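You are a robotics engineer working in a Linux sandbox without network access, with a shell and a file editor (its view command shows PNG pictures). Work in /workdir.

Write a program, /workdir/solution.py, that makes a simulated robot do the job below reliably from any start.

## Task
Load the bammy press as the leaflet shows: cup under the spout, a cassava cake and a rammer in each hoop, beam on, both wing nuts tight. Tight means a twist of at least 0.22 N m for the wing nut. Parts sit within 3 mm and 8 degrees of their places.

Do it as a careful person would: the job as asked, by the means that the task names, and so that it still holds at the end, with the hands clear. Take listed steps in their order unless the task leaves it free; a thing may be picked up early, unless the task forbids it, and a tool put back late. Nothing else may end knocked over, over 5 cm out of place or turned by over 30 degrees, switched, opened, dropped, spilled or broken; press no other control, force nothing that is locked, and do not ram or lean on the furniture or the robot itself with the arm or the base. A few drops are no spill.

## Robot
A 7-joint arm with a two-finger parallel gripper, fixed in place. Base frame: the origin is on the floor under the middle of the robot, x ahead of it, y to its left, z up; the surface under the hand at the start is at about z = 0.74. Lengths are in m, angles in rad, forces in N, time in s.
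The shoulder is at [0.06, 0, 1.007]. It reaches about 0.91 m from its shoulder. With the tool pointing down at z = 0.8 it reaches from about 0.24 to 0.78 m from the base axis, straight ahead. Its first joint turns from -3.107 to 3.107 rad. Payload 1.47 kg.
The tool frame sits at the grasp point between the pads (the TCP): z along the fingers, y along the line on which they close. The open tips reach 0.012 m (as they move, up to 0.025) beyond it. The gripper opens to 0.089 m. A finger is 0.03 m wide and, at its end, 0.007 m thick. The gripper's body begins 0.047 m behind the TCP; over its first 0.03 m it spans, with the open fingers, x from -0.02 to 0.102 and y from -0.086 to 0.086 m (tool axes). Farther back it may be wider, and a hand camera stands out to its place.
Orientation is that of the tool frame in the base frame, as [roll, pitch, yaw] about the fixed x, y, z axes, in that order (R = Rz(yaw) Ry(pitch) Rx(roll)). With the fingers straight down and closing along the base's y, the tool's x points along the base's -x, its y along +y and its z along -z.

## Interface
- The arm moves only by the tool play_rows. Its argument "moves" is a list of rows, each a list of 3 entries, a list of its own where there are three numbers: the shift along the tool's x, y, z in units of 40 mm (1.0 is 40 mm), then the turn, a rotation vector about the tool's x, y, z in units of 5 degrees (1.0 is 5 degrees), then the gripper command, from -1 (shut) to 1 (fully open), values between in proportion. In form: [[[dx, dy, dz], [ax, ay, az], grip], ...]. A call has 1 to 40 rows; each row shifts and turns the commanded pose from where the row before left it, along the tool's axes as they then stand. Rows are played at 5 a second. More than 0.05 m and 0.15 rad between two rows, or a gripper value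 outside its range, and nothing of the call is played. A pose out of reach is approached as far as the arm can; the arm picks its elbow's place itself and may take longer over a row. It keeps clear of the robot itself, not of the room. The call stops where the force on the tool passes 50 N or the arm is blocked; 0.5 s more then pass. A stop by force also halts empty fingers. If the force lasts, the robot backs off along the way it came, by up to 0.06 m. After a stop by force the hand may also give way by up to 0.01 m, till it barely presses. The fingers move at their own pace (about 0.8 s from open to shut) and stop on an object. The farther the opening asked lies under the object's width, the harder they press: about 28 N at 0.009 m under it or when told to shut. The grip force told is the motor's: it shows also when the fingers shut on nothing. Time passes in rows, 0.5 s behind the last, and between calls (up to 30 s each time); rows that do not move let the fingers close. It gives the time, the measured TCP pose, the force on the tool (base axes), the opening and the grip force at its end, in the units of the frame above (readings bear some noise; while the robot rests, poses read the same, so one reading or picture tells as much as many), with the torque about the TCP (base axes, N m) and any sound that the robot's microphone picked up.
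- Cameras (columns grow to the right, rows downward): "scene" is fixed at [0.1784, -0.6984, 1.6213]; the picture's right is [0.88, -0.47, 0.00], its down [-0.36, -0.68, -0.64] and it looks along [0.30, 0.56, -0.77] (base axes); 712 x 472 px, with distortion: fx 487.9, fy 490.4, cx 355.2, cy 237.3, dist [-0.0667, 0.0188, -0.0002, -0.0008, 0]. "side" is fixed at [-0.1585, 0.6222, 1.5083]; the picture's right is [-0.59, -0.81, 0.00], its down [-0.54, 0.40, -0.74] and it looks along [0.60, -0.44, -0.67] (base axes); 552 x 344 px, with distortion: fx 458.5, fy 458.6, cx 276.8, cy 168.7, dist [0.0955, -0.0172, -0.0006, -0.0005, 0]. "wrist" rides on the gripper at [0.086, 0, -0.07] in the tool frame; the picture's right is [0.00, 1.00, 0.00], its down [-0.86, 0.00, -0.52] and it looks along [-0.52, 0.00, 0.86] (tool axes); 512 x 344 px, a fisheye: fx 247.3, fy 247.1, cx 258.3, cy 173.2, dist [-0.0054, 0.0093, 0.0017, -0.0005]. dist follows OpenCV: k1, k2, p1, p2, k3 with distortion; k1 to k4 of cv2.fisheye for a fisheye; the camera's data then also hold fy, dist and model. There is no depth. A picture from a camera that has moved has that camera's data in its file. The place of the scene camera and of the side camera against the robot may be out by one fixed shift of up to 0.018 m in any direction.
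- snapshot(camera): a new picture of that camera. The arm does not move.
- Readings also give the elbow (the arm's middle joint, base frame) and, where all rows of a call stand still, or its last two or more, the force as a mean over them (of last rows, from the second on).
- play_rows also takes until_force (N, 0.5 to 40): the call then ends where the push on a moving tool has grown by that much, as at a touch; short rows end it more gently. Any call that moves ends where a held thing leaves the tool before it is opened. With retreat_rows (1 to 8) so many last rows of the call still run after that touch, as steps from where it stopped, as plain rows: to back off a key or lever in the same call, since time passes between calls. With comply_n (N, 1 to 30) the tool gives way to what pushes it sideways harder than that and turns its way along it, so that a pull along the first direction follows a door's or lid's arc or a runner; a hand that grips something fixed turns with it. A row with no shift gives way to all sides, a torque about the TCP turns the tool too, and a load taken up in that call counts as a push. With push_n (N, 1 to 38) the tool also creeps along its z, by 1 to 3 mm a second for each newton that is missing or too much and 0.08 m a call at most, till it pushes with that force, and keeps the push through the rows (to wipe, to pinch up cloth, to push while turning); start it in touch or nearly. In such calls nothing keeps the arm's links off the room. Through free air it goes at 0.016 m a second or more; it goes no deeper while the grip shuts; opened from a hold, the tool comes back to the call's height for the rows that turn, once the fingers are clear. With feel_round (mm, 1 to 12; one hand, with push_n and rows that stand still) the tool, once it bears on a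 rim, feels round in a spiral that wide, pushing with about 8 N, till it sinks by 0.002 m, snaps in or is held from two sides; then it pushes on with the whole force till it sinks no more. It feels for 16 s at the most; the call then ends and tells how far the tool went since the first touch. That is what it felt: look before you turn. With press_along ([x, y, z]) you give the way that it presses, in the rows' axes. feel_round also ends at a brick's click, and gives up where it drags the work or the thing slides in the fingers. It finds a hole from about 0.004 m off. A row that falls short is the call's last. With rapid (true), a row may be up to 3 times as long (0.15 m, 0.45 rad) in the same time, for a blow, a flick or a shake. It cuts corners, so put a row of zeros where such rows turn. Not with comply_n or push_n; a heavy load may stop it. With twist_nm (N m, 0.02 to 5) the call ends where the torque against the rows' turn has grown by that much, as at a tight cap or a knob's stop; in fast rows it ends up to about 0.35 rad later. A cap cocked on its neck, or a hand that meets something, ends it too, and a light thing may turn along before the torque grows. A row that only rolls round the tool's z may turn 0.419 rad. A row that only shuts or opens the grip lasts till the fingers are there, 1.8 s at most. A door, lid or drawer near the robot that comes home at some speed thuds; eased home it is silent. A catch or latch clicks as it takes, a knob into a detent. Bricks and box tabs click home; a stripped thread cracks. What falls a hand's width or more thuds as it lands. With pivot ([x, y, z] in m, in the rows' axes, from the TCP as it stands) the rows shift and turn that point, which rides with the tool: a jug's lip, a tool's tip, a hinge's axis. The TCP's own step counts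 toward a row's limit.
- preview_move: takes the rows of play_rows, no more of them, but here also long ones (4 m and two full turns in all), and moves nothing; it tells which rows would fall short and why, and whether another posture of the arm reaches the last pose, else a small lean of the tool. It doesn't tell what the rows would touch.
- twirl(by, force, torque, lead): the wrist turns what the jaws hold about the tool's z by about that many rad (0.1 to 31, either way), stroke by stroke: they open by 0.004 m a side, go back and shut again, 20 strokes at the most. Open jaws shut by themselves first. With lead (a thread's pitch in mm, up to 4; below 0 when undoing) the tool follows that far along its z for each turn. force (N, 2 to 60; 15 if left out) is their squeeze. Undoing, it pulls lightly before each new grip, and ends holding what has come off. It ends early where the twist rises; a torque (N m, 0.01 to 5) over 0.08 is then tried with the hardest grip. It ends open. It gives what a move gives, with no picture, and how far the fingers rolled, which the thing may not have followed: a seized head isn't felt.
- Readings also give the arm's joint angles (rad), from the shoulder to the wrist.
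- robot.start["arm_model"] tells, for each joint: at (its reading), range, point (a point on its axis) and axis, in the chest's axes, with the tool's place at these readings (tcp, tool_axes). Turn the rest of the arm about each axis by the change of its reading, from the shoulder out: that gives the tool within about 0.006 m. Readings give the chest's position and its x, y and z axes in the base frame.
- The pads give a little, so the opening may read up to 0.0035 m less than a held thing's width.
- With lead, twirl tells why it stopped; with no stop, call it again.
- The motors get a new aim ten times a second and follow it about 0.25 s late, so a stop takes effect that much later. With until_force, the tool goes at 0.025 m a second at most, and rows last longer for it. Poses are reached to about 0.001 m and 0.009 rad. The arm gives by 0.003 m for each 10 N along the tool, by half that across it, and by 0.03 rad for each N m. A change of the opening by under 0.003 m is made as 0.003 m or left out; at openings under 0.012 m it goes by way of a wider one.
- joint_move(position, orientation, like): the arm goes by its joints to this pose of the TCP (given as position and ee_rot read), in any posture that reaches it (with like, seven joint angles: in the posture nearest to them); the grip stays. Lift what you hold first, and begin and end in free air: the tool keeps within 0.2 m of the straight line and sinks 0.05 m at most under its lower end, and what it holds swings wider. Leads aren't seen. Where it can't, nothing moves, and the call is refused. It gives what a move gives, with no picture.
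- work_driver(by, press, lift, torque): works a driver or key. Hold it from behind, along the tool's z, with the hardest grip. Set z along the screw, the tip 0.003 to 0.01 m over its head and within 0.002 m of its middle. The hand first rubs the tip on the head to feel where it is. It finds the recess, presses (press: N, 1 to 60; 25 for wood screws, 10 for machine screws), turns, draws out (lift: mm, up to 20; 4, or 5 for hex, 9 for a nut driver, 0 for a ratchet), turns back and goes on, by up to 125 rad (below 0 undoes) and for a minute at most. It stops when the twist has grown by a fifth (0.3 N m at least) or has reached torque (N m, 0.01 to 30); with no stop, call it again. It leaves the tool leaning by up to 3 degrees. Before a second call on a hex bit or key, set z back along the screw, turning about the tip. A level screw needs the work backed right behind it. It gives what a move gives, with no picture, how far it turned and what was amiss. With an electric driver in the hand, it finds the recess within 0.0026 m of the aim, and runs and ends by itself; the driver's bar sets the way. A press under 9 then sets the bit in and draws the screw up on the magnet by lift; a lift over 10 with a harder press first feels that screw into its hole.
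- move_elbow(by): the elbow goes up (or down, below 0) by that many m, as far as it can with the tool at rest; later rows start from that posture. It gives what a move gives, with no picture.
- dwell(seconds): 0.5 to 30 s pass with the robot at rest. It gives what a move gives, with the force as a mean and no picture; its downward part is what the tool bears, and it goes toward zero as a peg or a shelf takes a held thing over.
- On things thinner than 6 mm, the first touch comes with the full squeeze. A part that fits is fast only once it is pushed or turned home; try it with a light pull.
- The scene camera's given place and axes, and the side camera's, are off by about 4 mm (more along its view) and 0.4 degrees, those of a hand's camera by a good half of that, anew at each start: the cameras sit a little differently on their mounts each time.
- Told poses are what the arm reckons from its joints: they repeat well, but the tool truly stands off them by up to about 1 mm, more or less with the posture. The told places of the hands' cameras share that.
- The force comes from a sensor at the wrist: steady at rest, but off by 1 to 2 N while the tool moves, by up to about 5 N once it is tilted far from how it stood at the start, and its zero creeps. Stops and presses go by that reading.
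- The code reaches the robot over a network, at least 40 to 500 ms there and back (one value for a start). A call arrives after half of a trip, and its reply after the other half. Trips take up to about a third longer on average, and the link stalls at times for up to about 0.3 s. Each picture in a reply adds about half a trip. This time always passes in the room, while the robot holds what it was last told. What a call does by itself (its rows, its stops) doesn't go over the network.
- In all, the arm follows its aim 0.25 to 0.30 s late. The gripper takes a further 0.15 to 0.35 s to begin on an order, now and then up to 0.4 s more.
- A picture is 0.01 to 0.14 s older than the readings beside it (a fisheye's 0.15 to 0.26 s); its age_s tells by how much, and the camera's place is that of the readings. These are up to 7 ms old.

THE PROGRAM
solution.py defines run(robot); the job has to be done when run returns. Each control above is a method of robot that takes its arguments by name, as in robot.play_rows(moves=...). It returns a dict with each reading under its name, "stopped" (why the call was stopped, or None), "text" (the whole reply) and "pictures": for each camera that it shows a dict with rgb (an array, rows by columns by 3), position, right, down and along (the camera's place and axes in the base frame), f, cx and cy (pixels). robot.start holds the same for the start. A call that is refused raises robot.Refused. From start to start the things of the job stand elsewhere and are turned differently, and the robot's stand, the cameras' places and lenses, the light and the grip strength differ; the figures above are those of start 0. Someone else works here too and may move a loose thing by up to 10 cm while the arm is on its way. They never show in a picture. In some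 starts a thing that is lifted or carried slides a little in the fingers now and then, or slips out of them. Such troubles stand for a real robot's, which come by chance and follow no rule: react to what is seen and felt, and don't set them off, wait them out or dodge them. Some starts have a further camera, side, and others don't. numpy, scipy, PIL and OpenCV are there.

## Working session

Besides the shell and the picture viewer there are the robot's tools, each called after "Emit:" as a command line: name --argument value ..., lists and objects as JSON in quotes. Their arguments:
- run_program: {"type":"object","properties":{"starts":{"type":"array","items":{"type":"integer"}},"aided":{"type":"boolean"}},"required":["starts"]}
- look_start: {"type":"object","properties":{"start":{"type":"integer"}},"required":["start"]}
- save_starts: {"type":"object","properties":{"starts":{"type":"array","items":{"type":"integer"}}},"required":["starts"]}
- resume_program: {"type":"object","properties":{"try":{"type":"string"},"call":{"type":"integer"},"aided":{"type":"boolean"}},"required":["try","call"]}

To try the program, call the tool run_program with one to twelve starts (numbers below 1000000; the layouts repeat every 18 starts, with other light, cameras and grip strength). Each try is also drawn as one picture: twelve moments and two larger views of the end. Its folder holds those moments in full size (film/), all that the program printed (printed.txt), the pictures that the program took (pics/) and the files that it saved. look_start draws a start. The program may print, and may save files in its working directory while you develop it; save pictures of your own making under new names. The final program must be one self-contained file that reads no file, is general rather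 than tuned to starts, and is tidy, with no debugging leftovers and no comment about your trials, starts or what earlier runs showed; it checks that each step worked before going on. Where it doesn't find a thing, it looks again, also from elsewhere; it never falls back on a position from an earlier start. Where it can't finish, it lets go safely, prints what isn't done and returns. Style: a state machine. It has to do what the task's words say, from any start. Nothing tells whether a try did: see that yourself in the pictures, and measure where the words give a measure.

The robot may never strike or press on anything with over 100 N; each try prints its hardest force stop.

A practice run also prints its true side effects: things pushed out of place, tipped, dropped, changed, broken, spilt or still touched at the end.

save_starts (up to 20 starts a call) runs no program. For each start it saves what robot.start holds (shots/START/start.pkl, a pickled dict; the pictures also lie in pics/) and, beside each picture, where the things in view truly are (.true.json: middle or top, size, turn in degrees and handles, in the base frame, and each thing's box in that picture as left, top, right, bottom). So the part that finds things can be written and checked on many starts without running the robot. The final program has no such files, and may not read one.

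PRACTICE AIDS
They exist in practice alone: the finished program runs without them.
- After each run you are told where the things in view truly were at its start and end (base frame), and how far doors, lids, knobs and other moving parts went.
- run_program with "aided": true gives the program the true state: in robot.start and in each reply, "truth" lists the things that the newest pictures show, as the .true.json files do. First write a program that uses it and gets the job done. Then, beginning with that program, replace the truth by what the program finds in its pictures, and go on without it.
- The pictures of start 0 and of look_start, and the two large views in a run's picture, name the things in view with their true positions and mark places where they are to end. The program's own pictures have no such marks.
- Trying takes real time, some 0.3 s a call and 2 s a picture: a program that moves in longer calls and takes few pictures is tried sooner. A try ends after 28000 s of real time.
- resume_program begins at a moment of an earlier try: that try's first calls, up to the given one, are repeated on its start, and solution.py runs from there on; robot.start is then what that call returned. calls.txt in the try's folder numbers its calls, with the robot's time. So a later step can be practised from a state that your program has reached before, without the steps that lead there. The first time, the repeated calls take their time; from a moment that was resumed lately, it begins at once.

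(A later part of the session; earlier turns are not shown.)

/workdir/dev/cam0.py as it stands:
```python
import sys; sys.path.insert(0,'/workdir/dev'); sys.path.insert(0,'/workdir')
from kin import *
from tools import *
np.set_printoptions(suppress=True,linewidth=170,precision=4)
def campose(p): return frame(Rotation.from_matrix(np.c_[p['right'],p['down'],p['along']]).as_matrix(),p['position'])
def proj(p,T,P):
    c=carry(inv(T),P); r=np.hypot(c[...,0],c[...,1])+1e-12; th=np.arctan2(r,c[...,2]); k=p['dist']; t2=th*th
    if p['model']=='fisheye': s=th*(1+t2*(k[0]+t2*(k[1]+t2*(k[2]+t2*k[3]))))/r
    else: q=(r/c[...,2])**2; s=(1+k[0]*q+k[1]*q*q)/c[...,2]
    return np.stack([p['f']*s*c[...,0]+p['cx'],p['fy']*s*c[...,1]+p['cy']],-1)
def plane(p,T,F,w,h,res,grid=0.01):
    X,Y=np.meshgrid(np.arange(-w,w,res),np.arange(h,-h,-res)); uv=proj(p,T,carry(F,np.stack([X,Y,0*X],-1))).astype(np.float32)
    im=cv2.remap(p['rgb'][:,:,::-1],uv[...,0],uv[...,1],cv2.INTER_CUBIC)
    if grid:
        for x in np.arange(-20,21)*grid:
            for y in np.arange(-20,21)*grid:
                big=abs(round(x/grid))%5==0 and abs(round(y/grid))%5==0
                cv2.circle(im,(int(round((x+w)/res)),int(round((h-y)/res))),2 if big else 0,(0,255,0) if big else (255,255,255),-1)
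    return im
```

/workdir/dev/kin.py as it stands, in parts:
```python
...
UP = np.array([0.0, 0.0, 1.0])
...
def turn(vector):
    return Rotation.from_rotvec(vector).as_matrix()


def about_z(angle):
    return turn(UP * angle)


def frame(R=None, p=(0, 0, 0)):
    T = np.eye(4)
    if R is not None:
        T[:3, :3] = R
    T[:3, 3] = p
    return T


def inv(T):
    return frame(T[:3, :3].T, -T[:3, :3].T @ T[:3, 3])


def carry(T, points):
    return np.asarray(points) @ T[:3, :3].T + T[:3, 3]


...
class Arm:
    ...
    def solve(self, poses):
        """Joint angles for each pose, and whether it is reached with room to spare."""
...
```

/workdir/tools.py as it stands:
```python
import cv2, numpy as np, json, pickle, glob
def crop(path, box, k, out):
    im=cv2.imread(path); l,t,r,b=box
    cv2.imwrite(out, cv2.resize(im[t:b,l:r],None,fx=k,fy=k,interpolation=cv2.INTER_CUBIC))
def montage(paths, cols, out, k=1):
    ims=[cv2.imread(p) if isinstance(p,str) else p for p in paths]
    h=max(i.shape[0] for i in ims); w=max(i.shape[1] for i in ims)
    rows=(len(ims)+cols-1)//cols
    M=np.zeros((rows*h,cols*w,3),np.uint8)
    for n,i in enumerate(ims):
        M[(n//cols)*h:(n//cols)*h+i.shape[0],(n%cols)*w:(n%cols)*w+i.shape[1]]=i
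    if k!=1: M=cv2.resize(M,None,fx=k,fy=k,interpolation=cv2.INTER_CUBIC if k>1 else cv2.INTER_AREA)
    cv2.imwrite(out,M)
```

View /workdir/v/a.png

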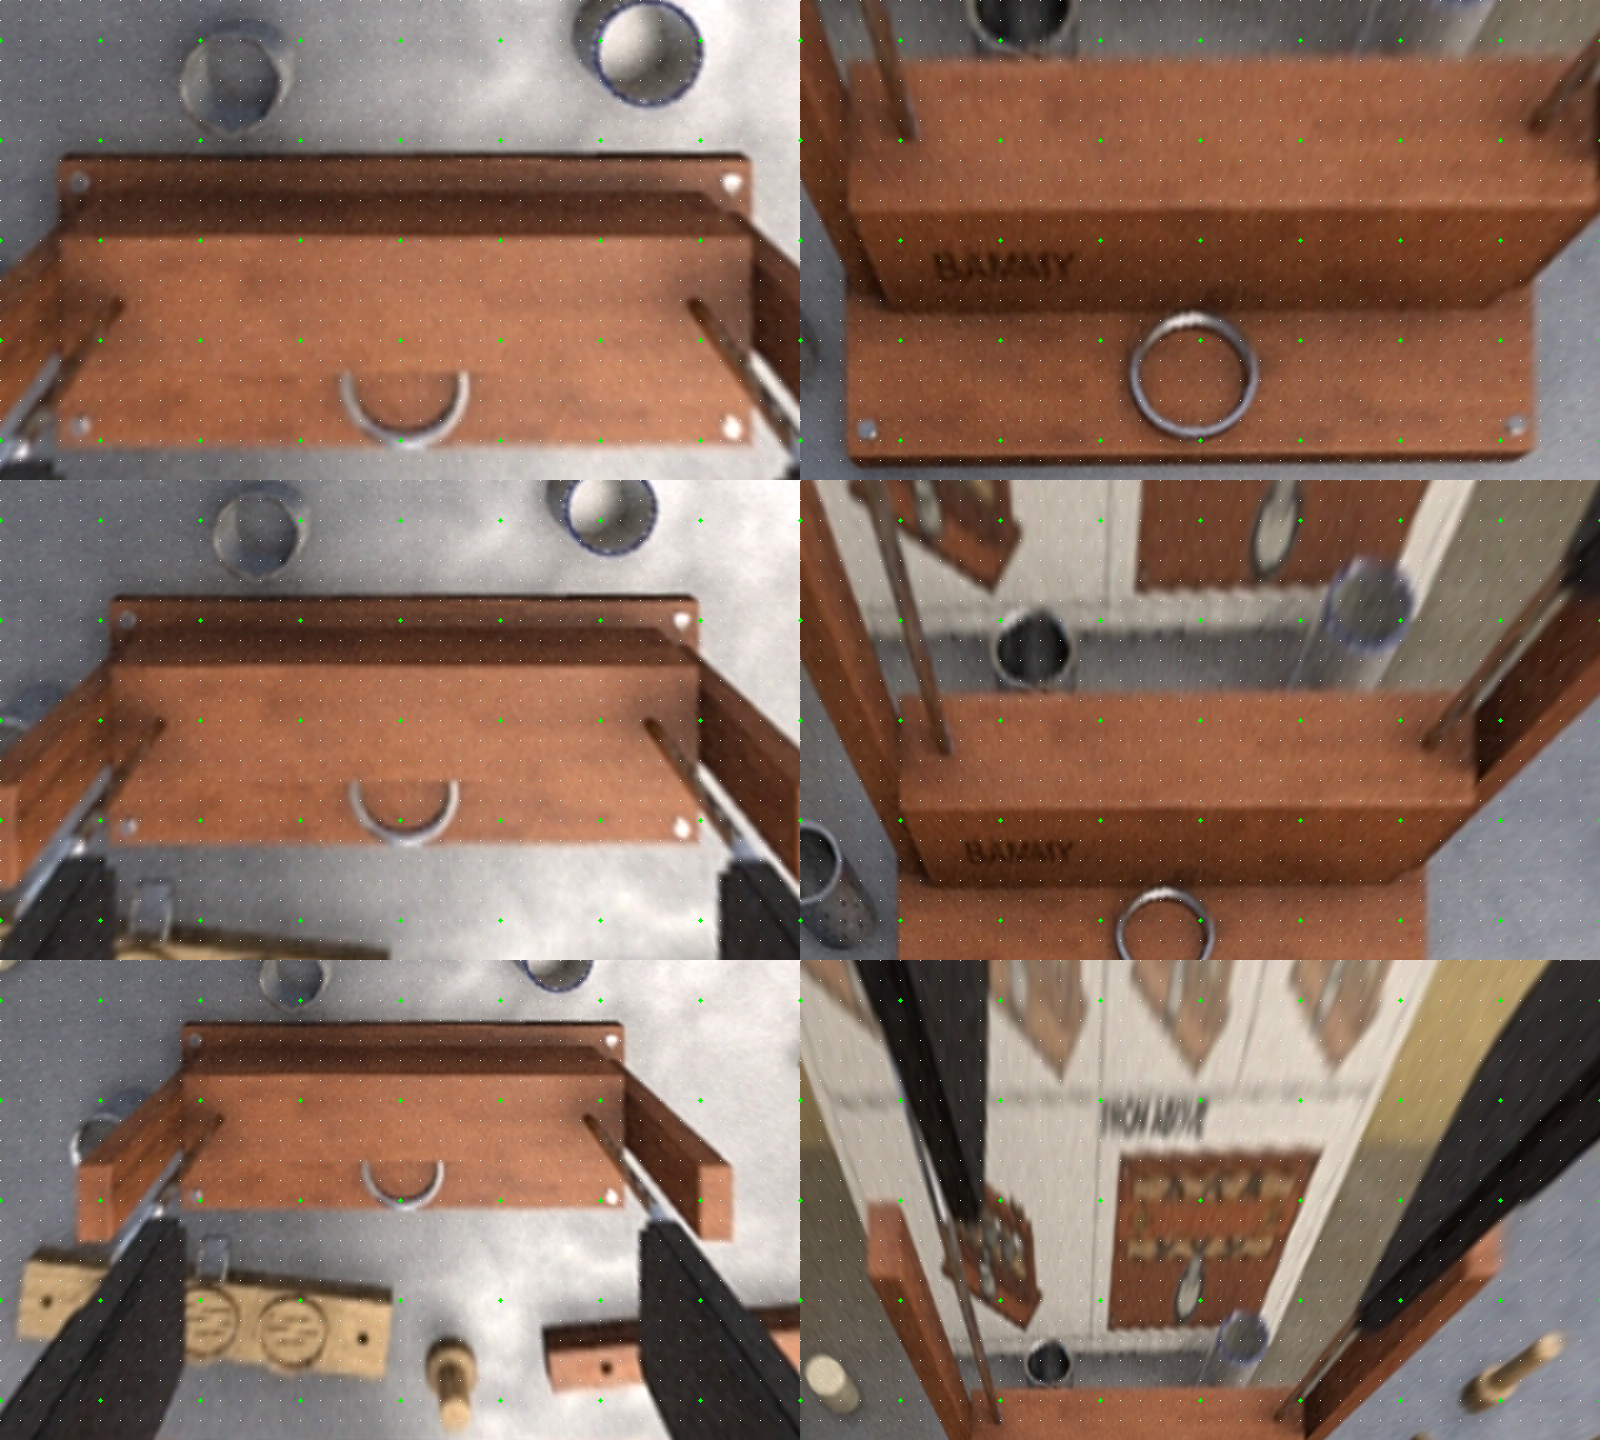

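View /workdir/v/b.png

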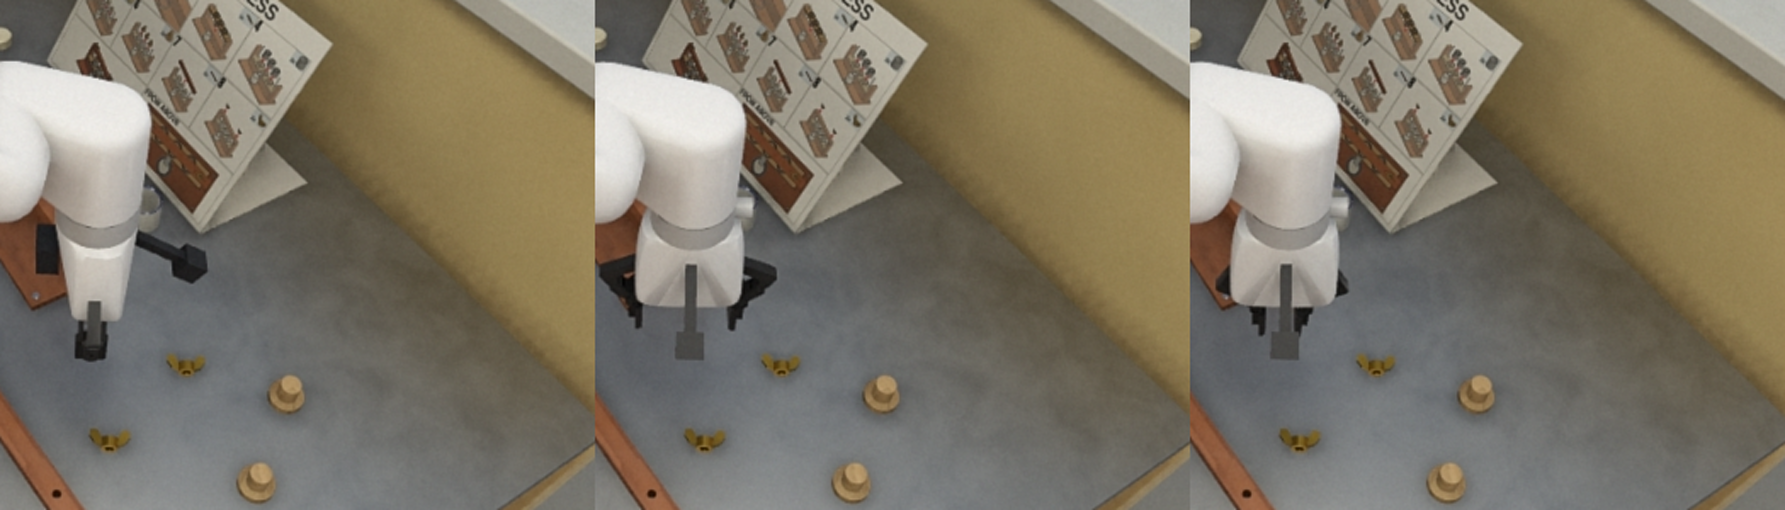

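```bash
cd /workdir; cat > dev/shape.py <<'E'


class Shape:
    """A rigid thing: convex solids, and the outlines that a camera may see of them."""

    def __init__(self, pitch=0.004):
        self.pitch = pitch
        self.solids = []
        self.points, self.tangents, self.radii = np.zeros((0, 3)), np.zeros((0, 3)), np.zeros(0)

    def _outline(self, points, tangents, radius):
        self.points = np.vstack([self.points, points])
        self.tangents = np.vstack([self.tangents, tangents])
        self.radii = np.r_[self.radii, np.full(len(points), radius)]
        return self

    def line(self, a, b, radius=0.0, count=None):
        """An edge, or with a radius one flank of a rod."""
        a, b = np.array(a, float), np.array(b, float)
        length = np.linalg.norm(b - a)
        count = count or max(1, round(length / self.pitch))
        along = (np.arange(count) + 1.0)[:, None] / (count + 1)
        return self._outline(a + along * (b - a), np.tile((b - a) / length, (count, 1)), radius)

    def circle(self, x, y, z, radius, thick=0.0, count=None):
        """A round edge; `thick` > 0 is the outer flank of a ring of wire, < 0 the inner one."""
        count = count or max(12, round(2 * np.pi * radius / self.pitch))
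        a = np.arange(count) * 2 * np.pi / count
        out = np.c_[np.cos(a), np.sin(a), 0 * a]
        return self._outline([x, y, z] + radius * out, np.cross(UP, out), thick)

    def prism(self, polygon, z0, z1, T=np.eye(4), edges=True):
        polygon = np.array(polygon, float)
        low, high = (carry(T, np.c_[polygon, np.full(len(polygon), z)]) for z in (z0, z1))
        normals = np.vstack([np.cross(np.roll(low, -1, 0) - low, T[:3, 2]), T[:3, 2], -T[:3, 2]])
        normals /= np.linalg.norm(normals, axis=1, keepdims=True)
        corners = np.vstack([low, high])
        self.solids.append((normals, (normals @ corners.T).max(1), corners))
        for i in range(len(polygon) if edges else 0):
            self.line(low[i - 1], low[i]).line(high[i - 1], high[i]).line(low[i], high[i])
        return self

    def box(self, x0, x1, y0, y1, z0, z1, edges=True):
        (x0, x1), (y0, y1) = sorted((x0, x1)), sorted((y0, y1))
        return self.prism([(x0, y0), (x1, y0), (x1, y1), (x0, y1)], z0, z1, edges=edges)

    def drum(self, x, y, radius, z0, z1, rims=True, flanks=True):
        a = np.arange(16) * np.pi / 8
        self.prism(np.c_[x + radius * np.cos(a), y + radius * np.sin(a)], z0, z1, edges=False)
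        if rims:
            self.circle(x, y, z0, radius).circle(x, y, z1, radius)
        if flanks:
            self.line((x, y, z0), (x, y, z1), radius).line((x, y, z0), (x, y, z1), -radius)
        return self

    def contour(self, eye):
        """The outline points as they lie for an eye at this place (in the shape's frame)."""
        sight = eye - self.points
        sight -= (sight * self.tangents).sum(1, keepdims=True) * self.tangents
        distance = np.linalg.norm(sight, axis=1, keepdims=True) + 1e-9
        sight /= distance
        radius = self.radii[:, None]
        sine = np.minimum(np.abs(radius) / distance, 1)
        return self.points + radius * np.sqrt(1 - sine ** 2) * np.cross(self.tangents, sight) + np.abs(radius) * sine * sight

    def hides(self, eye, points, swell=-0.0003):
        """Which of the points have one of the solids between them and the eye."""
        hidden = np.zeros(len(points), bool)
        for normals, offsets, _ in self.solids:
            gap = offsets + swell - points @ normals.T
            rate = (eye - points) @ normals.T
            at = gap / np.where(np.abs(rate) < 1e-12, 1e-12, rate)
            enter = np.maximum(np.where(rate < 0, at, 0).max(1), 0)
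            leave = np.minimum(np.where(rate >= 0, at, 1).min(1), 1)
            hidden |= enter < leave
        return hidden

    def distance(self, points):
        """About how far each point is from the solids (below zero inside)."""
        return np.min([(points @ normals.T - offsets).max(-1) for normals, offsets, _ in self.solids], 0)
E
cat > dev/x_dims.py <<'E'
import sys; sys.path.insert(0,'/workdir/dev')
from cam0 import *
exec(open('/workdir/dev/shape.py').read())
from scipy.optimize import least_squares
def prep(p,gamma=1.0):
    f=(p['rgb'].astype(np.float32)/255)**gamma*255
    return cv2.GaussianBlur(f,(0,0),0.6)
def gmask(p):
    g=p['rgb'].max(2); m=np.zeros(g.shape,np.uint8)
    for poly in ([(150,205),(172,205),(184,250),(170,314),(0,344),(0,320),(90,290)],[(355,205),(378,205),(440,290),(512,320),(512,344),(355,314),(343,250)],[(0,344),(90,312),(440,312),(512,344)]):
        cv2.fillPoly(m,[np.array(poly)],1)
    Y,X=np.indices(g.shape); m[np.hypot(X-258,Y-173)>252]=1; m[:3]=1; m[:,:3]=1; m[:,-3:]=1; m[-3:]=1
    return m==0
def search(img,uv,n,reach):
    s=np.arange(-reach-1.5,reach+1.51,0.5); t=n[:,::-1]*[1,-1]
    prof=0
    for k in (-1.2,0,1.2):
        g=(uv[:,None]+s[None,:,None]*n[:,None]+k*t[:,None]).astype(np.float32)
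        prof=prof+cv2.remap(img,g[...,0],g[...,1],cv2.INTER_CUBIC)/3
    gr=np.linalg.norm(prof[:,2:]-prof[:,:-2],axis=2); s=s[1:-1]
    pk=(gr[:,1:-1]>=gr[:,:-2])&(gr[:,1:-1]>gr[:,2:])
    sc=np.where(pk,gr[:,1:-1],0)*np.exp(-0.5*(s[1:-1]/(reach*0.7))**2)
    i=sc.argmax(1)+1; r=np.arange(len(uv)); a,b,c=gr[r,i-1],gr[r,i],gr[r,i+1]
    off=s[i]+0.25*(a-c)/np.minimum(a-2*b+c,-1e-6)
    return off,np.where(sc.max(1)>0,b,0)
def posef(x): return frame(turn(x[3:6]),x[:3])
def fit(pics,build,x0,free,reaches=(8,6,4,3,2,2,1.5),gamma=1.0,scale=0.5,camf=None,verbose=True,floor=6):
    """x0: dict; build(x)->(shape,T); mount from x['mx']..; """
    x=dict(x0); imgs=[prep(p,gamma) for p in pics]; masks=[gmask(p) for p in pics]; cams=[campose(p) for p in pics]
    def mount(x): return frame(turn([x.get(k,0) for k in('ra','rb','rc')]),[x.get(k,0) for k in('mx','my','mz')])
    def pj(i,x,S,T,tang=False):
        C=cams[i]@mount(x); eye=carry(inv(T),C[:3,3]); P=S.contour(eye); p=dict(pics[i]); p['f']*=1+x.get('df',0); p['fy']*=1+x.get('df',0)+x.get('dfy',0); p['cx']+=x.get('dcx',0)*1000; p['cy']+=x.get('dcy',0)*1000; p['dist']=np.array(p['dist'])+[x.get('k1',0),0,0,0]
        uv=proj(p,C,carry(T,P))
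        if not tang: return uv
        t=proj(p,C,carry(T,P+S.tangents*1e-4))-uv; ln=np.linalg.norm(t,axis=1); t/=ln[:,None]+1e-12
        ui=np.round(uv).astype(int); ok=(ui>=0).all(1)&(ui<[512,344]).all(1)
        ok[ok]=masks[i][ui[ok,1],ui[ok,0]]; ok&=~S.hides(eye,P)
        return uv,t[:,::-1]*[1,-1],ok
    for reach in reaches:
        S,T=build(x); M=[]
        for i in range(len(pics)):
            uv,n,ok=pj(i,x,S,T,True)
            if ok.sum()==0: M.append((ok,uv[ok],n[ok],np.zeros(0))); continue
            off,st=search(imgs[i],uv[ok],n[ok],reach)
            M.append((ok,uv[ok]+off[:,None]*n[ok],n[ok],np.clip((st-floor*0.5)/(3*floor),0,1)))
        def res(v):
            y=dict(x); y.update(zip(free,v)); S,T=build(y)
            return np.concatenate([((pj(i,y,S,T)[m[0]]-m[1])*m[2]).sum(1) for i,m in enumerate(M)])
        w0=np.concatenate([m[3] for m in M]); v=np.array([x.get(k,0) for k in free],float)
        r0=res(v); J=np.stack([(res(v+1e-6*e)-r0)/1e-6 for e in np.eye(len(v))],1); dv=0*v
        for it in range(8):
            r=r0+J@dv; w=w0/(1+(r/max(scale,reach/3*0.7**it))**2)**2
            Hs=J.T@(J*w[:,None])+np.eye(len(v))*1e2; dv=-np.linalg.solve(Hs,J.T@(w*r0))
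        x.update(zip(free,v+dv))
    sd=np.sqrt(np.diag(np.linalg.inv(Hs)))*0.5
    if verbose: print('rms %.3f inl %.3f med %.3f'%(np.sqrt((w*r*r).sum()/w.sum()),w.sum()/w0.sum(),np.median(np.abs(r[w0>0.5]))),' '.join('%s=%.2f(%.2f)'%(k,x[k]*1000,s*1000) for k,s in zip(free,sd)))
    def draw(i,k=3,pad=25):
        S,T=build(x); uv,n,ok=pj(i,x,S,T,True); l,t=np.maximum(uv[ok].min(0).astype(int)-pad,0); r_,b=uv[ok].max(0).astype(int)+pad
        im=cv2.resize(pics[i]['rgb'][t:b,l:r_,::-1],None,fx=k,fy=k,interpolation=cv2.INTER_CUBIC)
        for u in uv[ok]: cv2.circle(im,tuple(np.round((u-[l,t]+0.5)*k-0.5).astype(int).tolist()),1 if k>3 else 0,(0,255,0),-1)
        return im
    return x,draw
E
cat > dev/x_press.py <<'E'
from x_dims import *
L=pickle.load(open('/workdir/runs/005_start0/log.pkl','rb')); L4=pickle.load(open('/workdir/runs/004_start0/log.pkl','rb'))
pics=[l['pic'] for l in L if l['tag'] in('press','rod')]+[L4[i]['pic'] for i in (0,6,7,8,9,11,12,13)]
def build(x):
    S=Shape(); S.line=lambda a,b,radius=0.0,count=None,f=S.line: f(a,b,radius,14)
    S.box(-x['pl'],x['pl'],x['pf'],x['pb'],0,x['pt']); S.box(-x['bl'],x['bl'],-x['bw'],x['bw'],x['pt'],x['bt'])
    for s in (-1,1):
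        S.box(s*x['q0'],s*x['q1'],-x['qw'],x['qw'],x['pt'],x['qt'])
        S.drum(s*x['rx'],0,x['rr'],x['bt'],x['rt'],rims=False); S.circle(s*x['rx'],0,x['rt'],x['rr'],count=12)
        for y in (x['s0'],x['s1']): S.circle(s*x['sx'],y,x['pt']+0.001,x['sr'],count=12)
    S.circle(0,x['gy'],x['gz'],x['gr'],x['gt'],40).circle(0,x['gy'],x['gz'],x['gr'],-x['gt'],40)
    return S,frame(about_z(x['yaw']),[x['x'],x['y'],x['z']])
x=dict(x=0.5446,y=0,z=0.74,yaw=-np.pi/2+0.004,pl=.17,pf=-.1,pb=.045,pt=.008,bl=.15,bw=.03,bt=.054,q0=.152,q1=.168,qw=.021,qt=.135,rx=.125,rr=.004,rt=.16,gy=-.061,gz=.011,gr=.0295,gt=.0025,sx=.16,s0=-.09,s1=.035,sr=.004)
if __name__=='__main__':
    K=[k for k in x if k!='z']
    x,dr=fit(pics,build,x,K+['mx','my','mz','ra','rb','rc'],reaches=(8,8,6,6,4,4,3,2,2,1.5))
    x,dr=fit(pics,build,x,K+['z','mx','my','mz','ra','rb','rc'],reaches=(2,2,1.5))
    pickle.dump(x,open('/workdir/dev/press.pkl','wb'))
    montage([dr(i,2) for i in (1,6,11,12)],2,'/workdir/v/a.png')
    fit(pics,build,x,K+['z','mx','my','mz','ra','rb','rc','df','dfy','k1','dcx','dcy'],reaches=(2,2,1.5))
    fit(pics,build,x,K+['z','mx','my','mz','ra','rb','rc'],reaches=(2,2,1.5),gamma=2.2)
E
cd dev; time python3 x_press.py
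```

```text
rms 0.278 inl 0.466 med 0.372 x=543.93(0.02) y=1.14(0.02) yaw=-1570.37(0.18) pl=174.57(0.06) pf=-99.61(0.05) pb=44.92(0.05) pt=10.79(0.10) bl=149.59(0.06) bw=29.56(0.03) bt=56.60(0.09) q0=150.88(0.05) q1=167.52(0.04) qw=19.51(0.02) qt=127.74(0.08) rx=125.05(0.04) rr=3.89(0.02) rt=158.50(0.12) gy=-62.07(0.05) gz=12.81(0.10) gr=29.76(0.03) gt=0.00(0.03) sx=163.39(0.08) s0=-88.21(0.09) s1=33.94(0.10) sr=4.24(0.04) mx=-2.38(0.05) my=1.59(0.08) mz=-2.19(0.08) ra=-0.41(0.22) rb=-1.03(0.16) rc=-1.99(0.18)
rms 0.278 inl 0.468 med 0.371 x=543.93(0.02) y=1.13(0.02) yaw=-1570.36(0.18) pl=174.54(0.06) pf=-99.63(0.06) pb=44.92(0.05) pt=10.11(0.23) bl=149.58(0.06) bw=29.55(0.03) bt=55.92(0.23) q0=150.87(0.05) q1=167.51(0.04) qw=19.52(0.02) qt=127.04(0.23) rx=125.04(0.04) rr=3.89(0.02) rt=157.81(0.24) gy=-62.06(0.05) gz=12.11(0.23) gr=29.76(0.03) gt=-0.00(0.03) sx=163.37(0.08) s0=-88.18(0.09) s1=33.92(0.10) sr=4.22(0.04) z=740.73(0.22) mx=-2.36(0.05) my=1.61(0.08) mz=-2.19(0.08) ra=-0.44(0.22) rb=-1.08(0.16) rc=-2.01(0.18)
rms 0.277 inl 0.469 med 0.366 x=543.92(0.02) y=1.13(0.02) yaw=-1570.31(0.18) pl=174.52(0.07) pf=-99.60(0.06) pb=44.92(0.05) pt=10.05(0.23) bl=149.52(0.07) bw=29.54(0.03) bt=55.91(0.23) q0=150.79(0.05) q1=167.42(0.05) qw=19.50(0.02) qt=127.03(0.23) rx=124.97(0.04) rr=3.89(0.02) rt=157.84(0.25) gy=-61.97(0.05) gz=12.09(0.23) gr=29.76(0.03) gt=0.00(0.03) sx=163.34(0.08) s0=-88.20(0.09) s1=33.94(0.10) sr=4.25(0.04) z=740.73(0.22) mx=-2.38(0.05) my=1.70(0.09) mz=-1.71(0.26) ra=-2.48(0.94) rb=-3.85(1.17) rc=-2.11(0.18) df=-0.30(0.71) dfy=-0.73(0.25) k1=-1.66(0.47) dcx=-0.69(0.29) dcy=0.55(0.24)
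rms 0.277 inl 0.467 med 0.363 x=543.94(0.02) y=1.08(0.02) yaw=-1570.05(0.20) pl=174.61(0.07) pf=-99.67(0.06) pb=45.13(0.06) pt=10.78(0.25) bl=149.28(0.09) bw=29.43(0.04) bt=56.55(0.25) q0=150.87(0.06) q1=167.51(0.05) qw=19.70(0.03) qt=127.73(0.24) rx=125.05(0.04) rr=3.90(0.03) rt=158.09(0.26) gy=-62.35(0.05) gz=13.21(0.25) gr=29.68(0.03) gt=0.00(0.03) sx=163.25(0.08) s0=-88.18(0.09) s1=34.15(0.11) sr=3.98(0.05) z=740.10(0.24) mx=-2.42(0.06) my=1.51(0.08) mz=-2.07(0.09) ra=-0.49(0.24) rb=-0.94(0.18) rc=-2.39(0.20)
real	0m7.658s
user	0m9.597s
sys	0m0.301s
```

View /workdir/v/a.png

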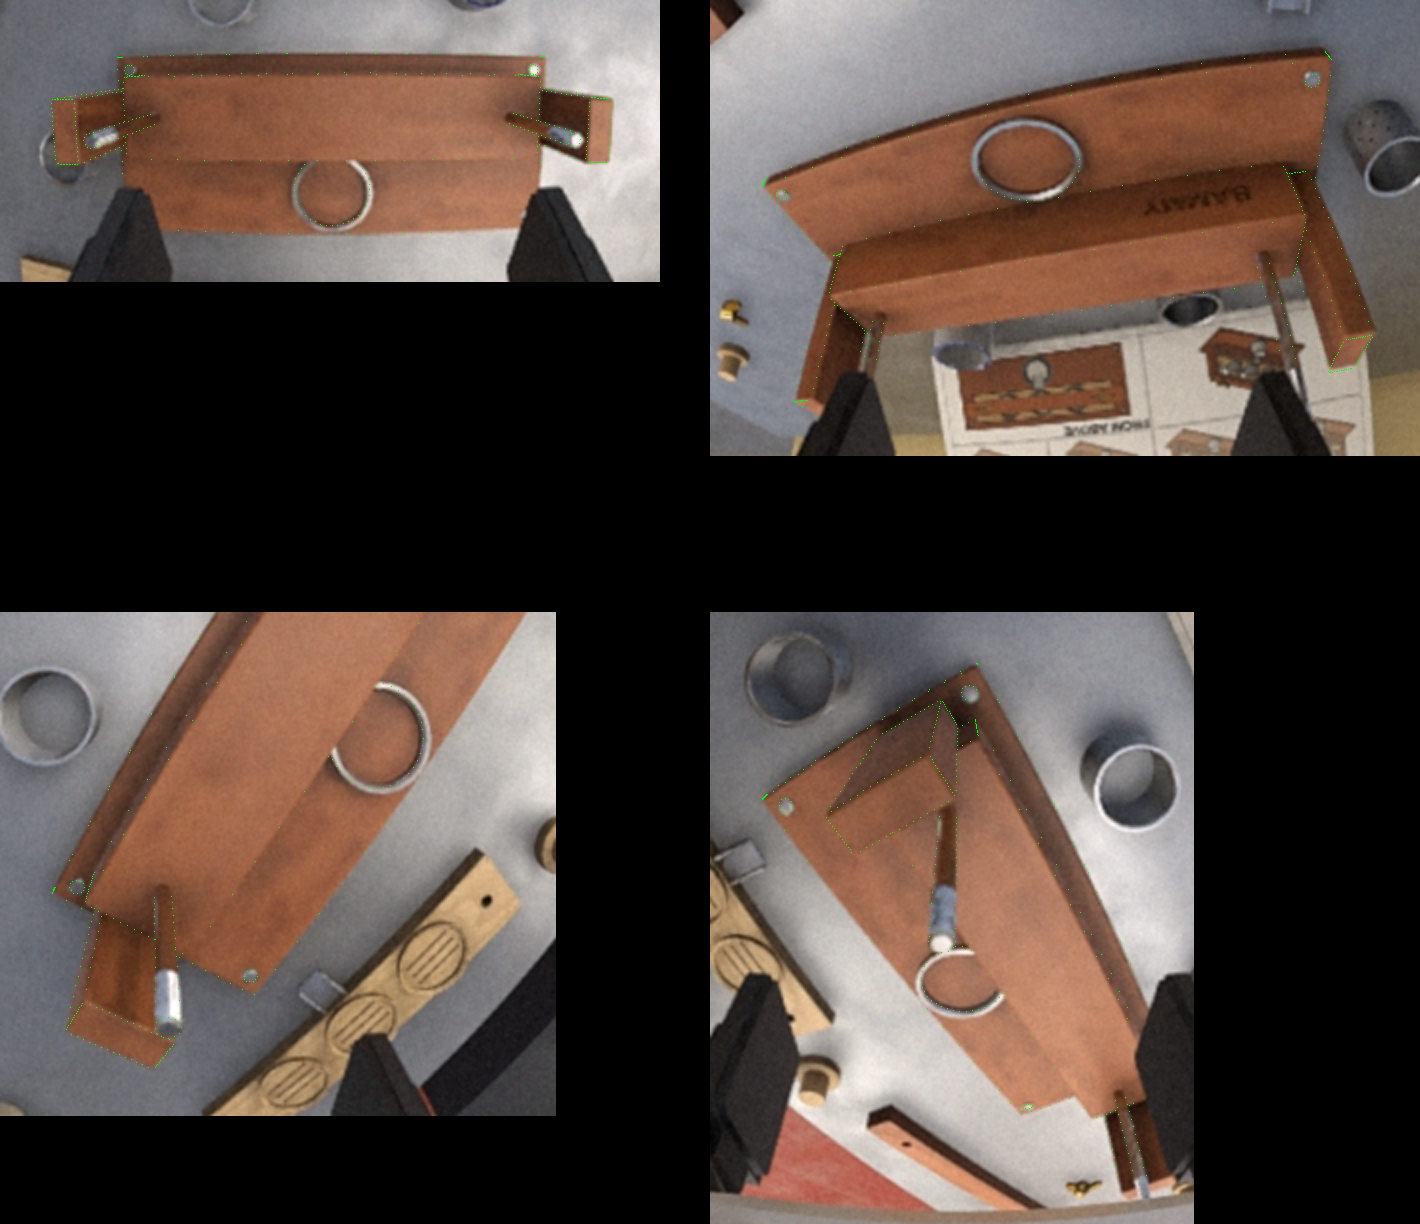

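```bash
cd /workdir/dev; cat > x_parts.py <<'E'
from x_press import *
xp=pickle.load(open('press.pkl','rb')); M={k:xp[k] for k in('mx','my','mz','ra','rb','rc')}
MT=frame(turn([M[k] for k in('ra','rb','rc')]),[M[k] for k in('mx','my','mz')])
get=lambda t:[l['pic'] for l in L+L4 if l['tag']==t]
if __name__=='__main__':
    xp.update(gt=0.0025,gr=0.0297,gz=0.0125)
    fit(pics,build,xp,['gy','gz','gr','gt','rt','rr','rx'],reaches=(1.5,1.5,1.5))
    ims=[]
    p=get('board')[0]; ims.append(plane(p,campose(p)@MT,frame(about_z(np.radians(83)),[0.375,0.154,0.755]),0.16,0.05,0.00025))
    p=get('board')[5]; ims.append(plane(p,campose(p)@MT,frame(about_z(np.radians(83)),[0.375,0.154,0.755]),0.16,0.05,0.00025))
    p=get('beam')[0]; ims.append(plane(p,campose(p)@MT,frame(about_z(np.radians(-85)),[0.342,-0.28,0.76]),0.18,0.025,0.00028))
    montage(ims,1,'../v/a.png')
    ims=[plane(p,campose(p)@MT,frame(about_z(np.radians(147)),[0.569,-0.335,0.7495]),0.03,0.025,0.00015,0.005) for p in get('nut')[:9]]
    montage(ims,3,'../v/b.png')
E
python3 x_parts.py
```

```text
rms 0.265 inl 0.498 med 0.334 gy=-64.12(0.04) gz=15.80(0.08) gr=29.35(0.03) gt=1.92(0.02) rt=157.82(0.09) rr=3.89(0.02) rx=125.04(0.03)
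```

View /workdir/v/a.png

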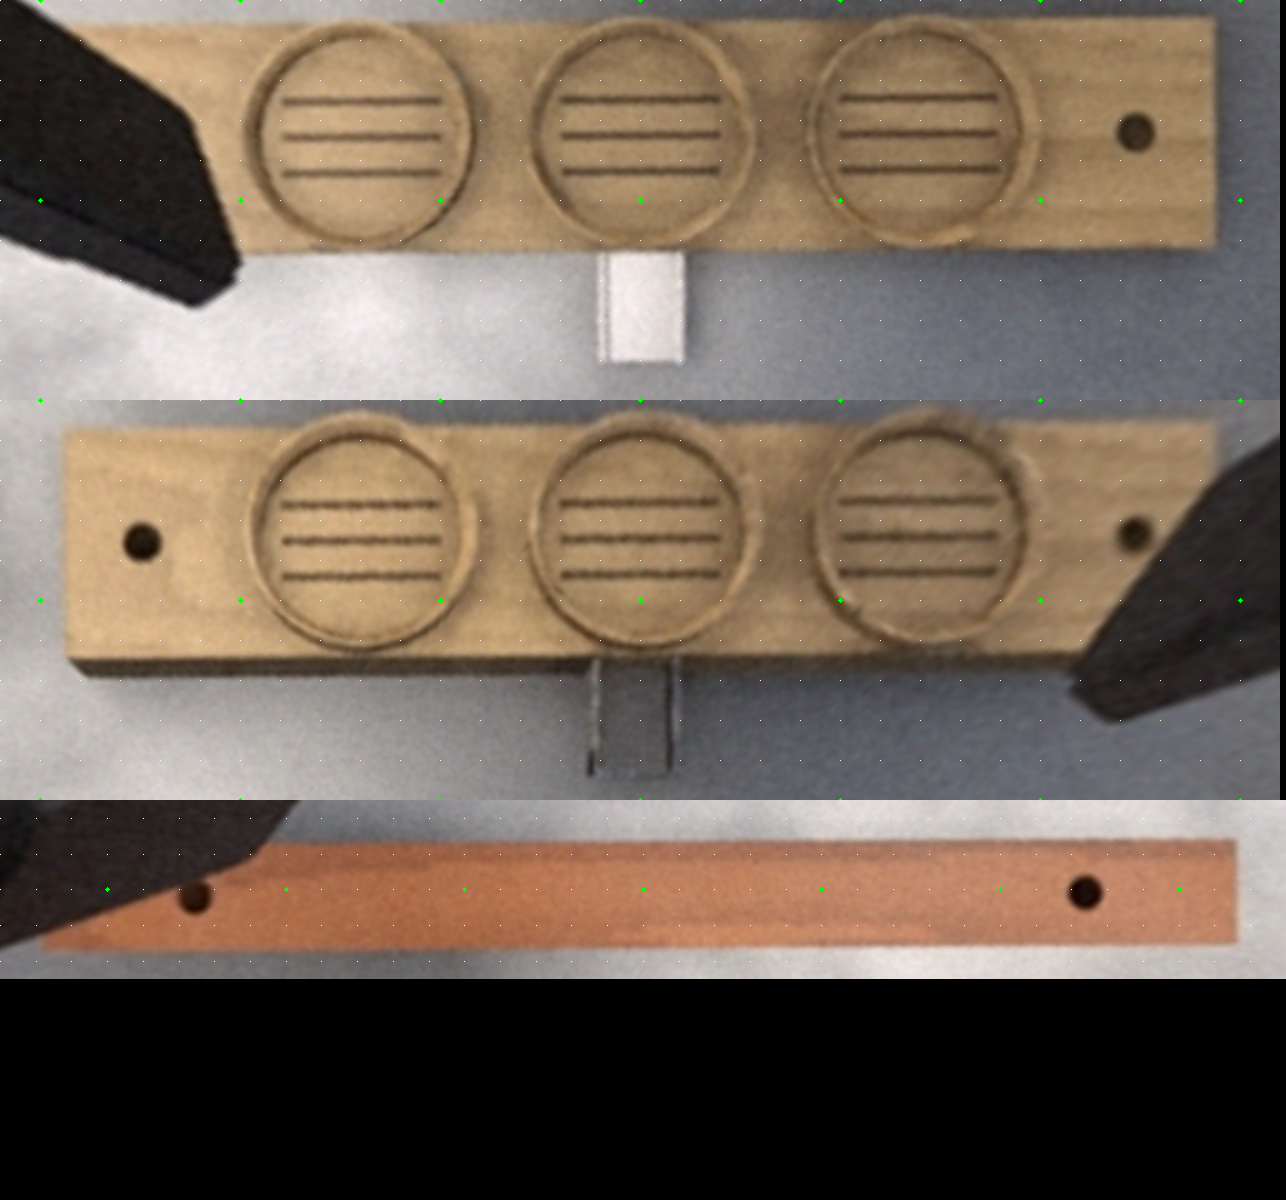

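View /workdir/v/b.png

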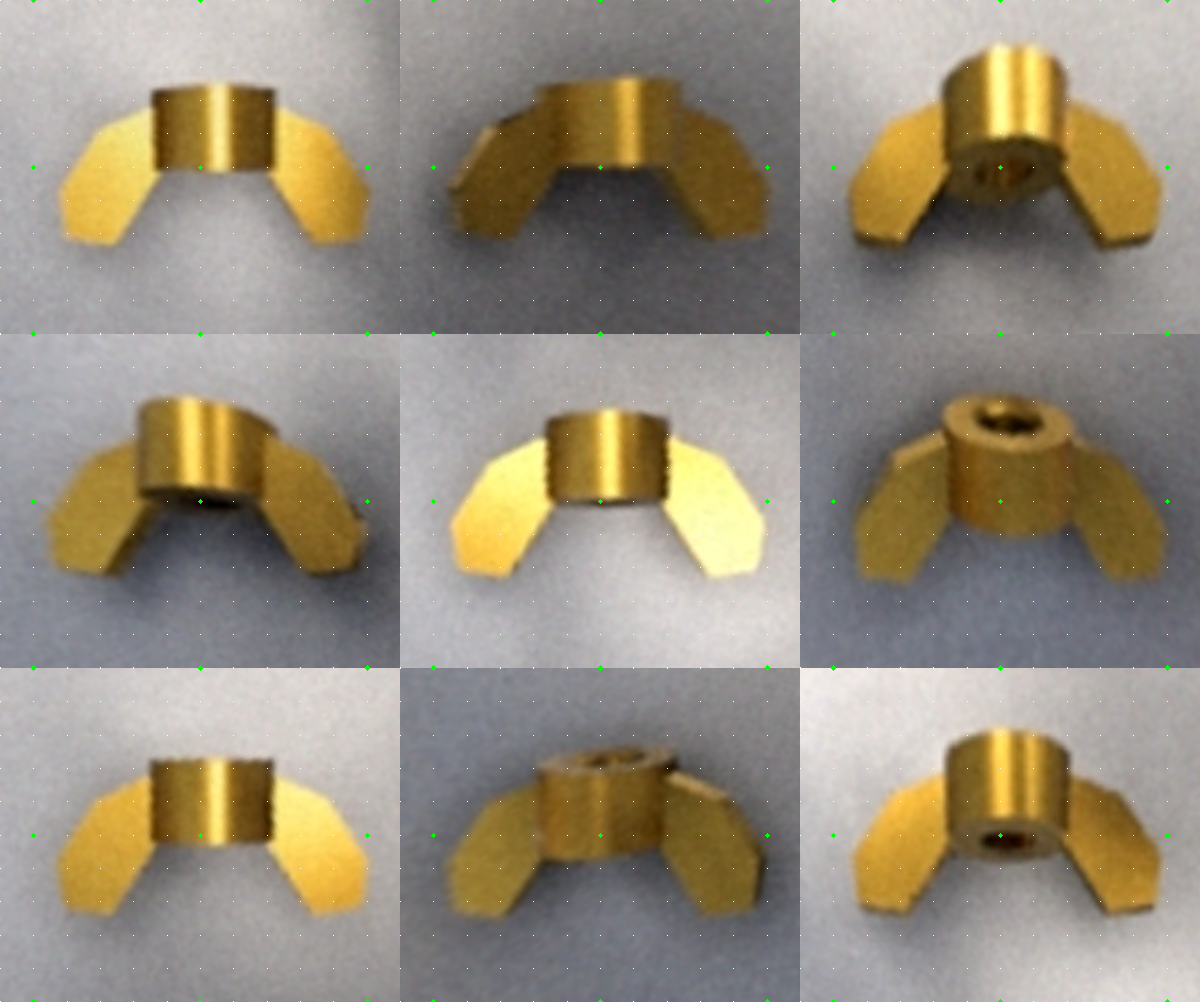

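```bash
cd /workdir/dev; cat > x_parts2.py <<'E'
from x_parts import *
def fixed(n=12):
    S=Shape(); S.line=lambda a,b,radius=0.0,count=None,f=S.line: f(a,b,radius,count or n); S.circle=lambda x,y,z,r,thick=0.0,count=None,f=S.circle: f(x,y,z,r,thick,count or 40); return S
PO=lambda x:frame(about_z(x.get('yaw',0)),[x['x'],x['y'],x['z']])
ims=[]
def go(tag,b,x,hold=('z',),**k):
    x=dict(x); K=[k for k in x if k not in hold]; x.update(M); print(tag,end=': '); x,dr=fit(get(tag),b,x,K,**k); return x,dr
def board(x):
    S=fixed(30); S.box(-x['l'],x['l'],-x['w'],x['w'],0,x['h'])
    for s in(-1,1): S.circle(s*x['hx'],0,x['h'],x['hr'],count=16)
    for s in(-1,0,1): S.circle(s*x['sx'],0,x['sh'],x['si']).circle(s*x['sx'],0,x['sh'],x['so'])
    return S,PO(x)
x,dr=go('board',board,dict(x=.3605,y=.156,z=.7403,yaw=np.radians(83.4),l=.145,w=.029,h=.014,hx=.125,hr=.005,sx=.07,sh=.019,si=.0255,so=.029),reaches=(5,4,3,2,2,1.5,1.5)); ims+=[dr(5,2.5)]
def beam(x):
    S=fixed(30); S.box(-x['l'],x['l'],-x['w'],x['w'],0,x['h'])
    for s in(-1,1): S.circle(s*x['hx'],0,x['h'],x['hr'],count=16)
    return S,PO(x)
x,dr=go('beam',beam,dict(x=.342,y=-.28,z=.7403,yaw=np.radians(-84.7),l=.168,w=.015,h=.02,hx=.125,hr=.005))
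def hoop(x):
    S=fixed(); S.drum(0,0,x['r'],0,x['z1']-0.002,rims=False); S.circle(0,0,0,x['r']); S.circle(0,0,x['z1'],x['R'],x['t']).circle(0,0,x['z1'],x['R'],-x['t'])
    return S,PO(x)
x,dr=go('hoop',hoop,dict(x=.471,y=.543,z=.7403,r=.0235,z1=.0345,R=.023,t=.0015),reaches=(3,3,2,2,1.5,1.5)); ims+=[dr(i,4) for i in (0,1,4,5)]
def cake(x):
    S=fixed(6); S.drum(0,0,x['r'],0.002,x['z1']-0.002,rims=False); S.circle(0,0,x['z0'],x['r0']); S.circle(0,0,x['z1'],x['r1'])
    return S,PO(x)
x,dr=go('cake',cake,dict(x=.355,y=.454,z=.7403,r=.0205,z0=0,r0=.02,z1=.019,r1=.02),reaches=(5,3,2,2,1.5,1.5)); ims+=[dr(i,4) for i in (0,1,4,5)]
def rammer(x):
    S=fixed(6); S.drum(0,0,x['r'],0,x['z1']); S.drum(0,0,x['r1'],x['z1'],x['z2'])
    return S,PO(x)
x,dr=go('rammer',rammer,dict(x=.552,y=-.496,z=.7403,r=.0205,z1=.01,r1=.011,z2=.036),reaches=(5,4,3,2,2,1.5,1.5)); ims+=[dr(i,4) for i in (0,2)]
def nut(x):
    S=fixed(4); S.drum(0,0,x['r'],0,x['h']); S.circle(0,0,0,x['b0'],count=16).circle(0,0,x['h'],x['b1'],count=16)
    for s in(-1,1):
        poly=[(.008,x['z0']),(x['x1'],x['z1']),(x['x2'],x['z2']),(x['x3'],x['z3']),(x['x4'],x['z4']),(.008,x['z5'])]
        S.prism(poly,-x['t'],x['t'],frame(np.array([[s,0,0],[0,0,-s],[0,1,0.]])))
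    return S,frame(about_z(x['yaw'])@turn([np.pi/2,0,0])@about_z(x['roll']),[x['x'],x['y'],x['z']])
c=np.array([0.569,-0.335,0])+about_z(np.radians(147))@[0.0012,0.0115,0]
x,dr=go('nut',nut,dict(x=c[0],y=c[1],z=.7495,yaw=np.radians(147),roll=0,r=.009,h=.012,b0=.005,b1=.004,z0=.0025,x1=.0155,z1=.006,x2=.023,z2=.0155,x3=.022,z3=.0225,x4=.015,z4=.023,z5=.012,t=.0015),hold=(),reaches=(4,3,2,2,1.5,1.5)); ims+=[dr(i,5,10) for i in (2,5)]
montage(ims[1:],4,'../v/a.png')
cv2.imwrite('../v/b.png',ims[0])
def cup(x):
    S=fixed(); S.drum(0,0,x['r'],0,x['z1']-0.002,rims=False); S.circle(0,0,0,x['r']); S.circle(0,0,x['z1'],x['R'],x['t']).circle(0,0,x['z1'],x['R'],-x['t'])
    return S,PO(x)
x=dict(x=.65,y=-.112,z=.7403,r=.0245,z1=.0385,R=.024,t=.0015); K=[k for k in x if k!='z']; x.update(M)
fit([L[i]['pic'] for i in (0,1,2,3,8,9,13,14)]+get('cup'),cup,x,K,reaches=(2,2,1.5,1.5))
E
python3 x_parts2.py
```

```text
board: rms 0.295 inl 0.429 med 0.416 x=359.03(0.01) y=156.29(0.02) yaw=1455.97(0.16) l=144.66(0.04) w=28.92(0.02) h=13.45(0.06) hx=124.75(0.06) hr=4.64(0.04) sx=70.18(0.03) sh=14.39(0.05) si=26.95(0.02) so=26.96(0.02)
beam: rms 0.248 inl 0.567 med 0.270 x=340.71(0.02) y=-279.23(0.03) yaw=-1478.83(0.15) l=167.50(0.05) w=14.97(0.02) h=19.38(0.05) hx=124.82(0.06) hr=4.56(0.04)
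hoop: rms 0.335 inl 0.334 med 0.568 x=469.96(0.03) y=543.92(0.03) r=24.49(0.05) z1=34.42(0.05) R=23.14(0.02) t=1.43(0.02)
cake: rms 0.301 inl 0.428 med 0.423 x=353.14(0.03) y=454.28(0.03) r=20.16(0.06) z0=2.35(0.15) r0=20.50(0.05) z1=16.80(0.06) r1=20.29(0.02)
rammer: rms 0.260 inl 0.530 med 0.302 x=551.38(0.04) y=-495.08(0.03) r=20.61(0.03) z1=10.19(0.09) r1=11.80(0.03) z2=34.11(0.07)
nut: rms 0.297 inl 0.396 med 0.502 x=561.92(0.03) y=-343.87(0.03) z=748.98(0.05) yaw=2563.70(1.16) roll=-0.56(2.92) r=9.42(0.04) h=11.94(0.04) b0=4.82(0.16) b1=3.95(0.10) z0=1.97(0.09) x1=17.05(0.07) z1=6.20(0.06) x2=23.01(0.06) z2=15.24(0.08) x3=21.99(0.06) z3=22.18(0.06) x4=15.08(0.08) z4=22.51(0.06) z5=12.20(0.09) t=2.19(0.05)
rms 0.238 inl 0.556 med 0.267 x=649.06(0.04) y=-110.64(0.04) r=24.94(0.05) z1=39.14(0.12) R=23.81(0.03) t=1.30(0.03)
```

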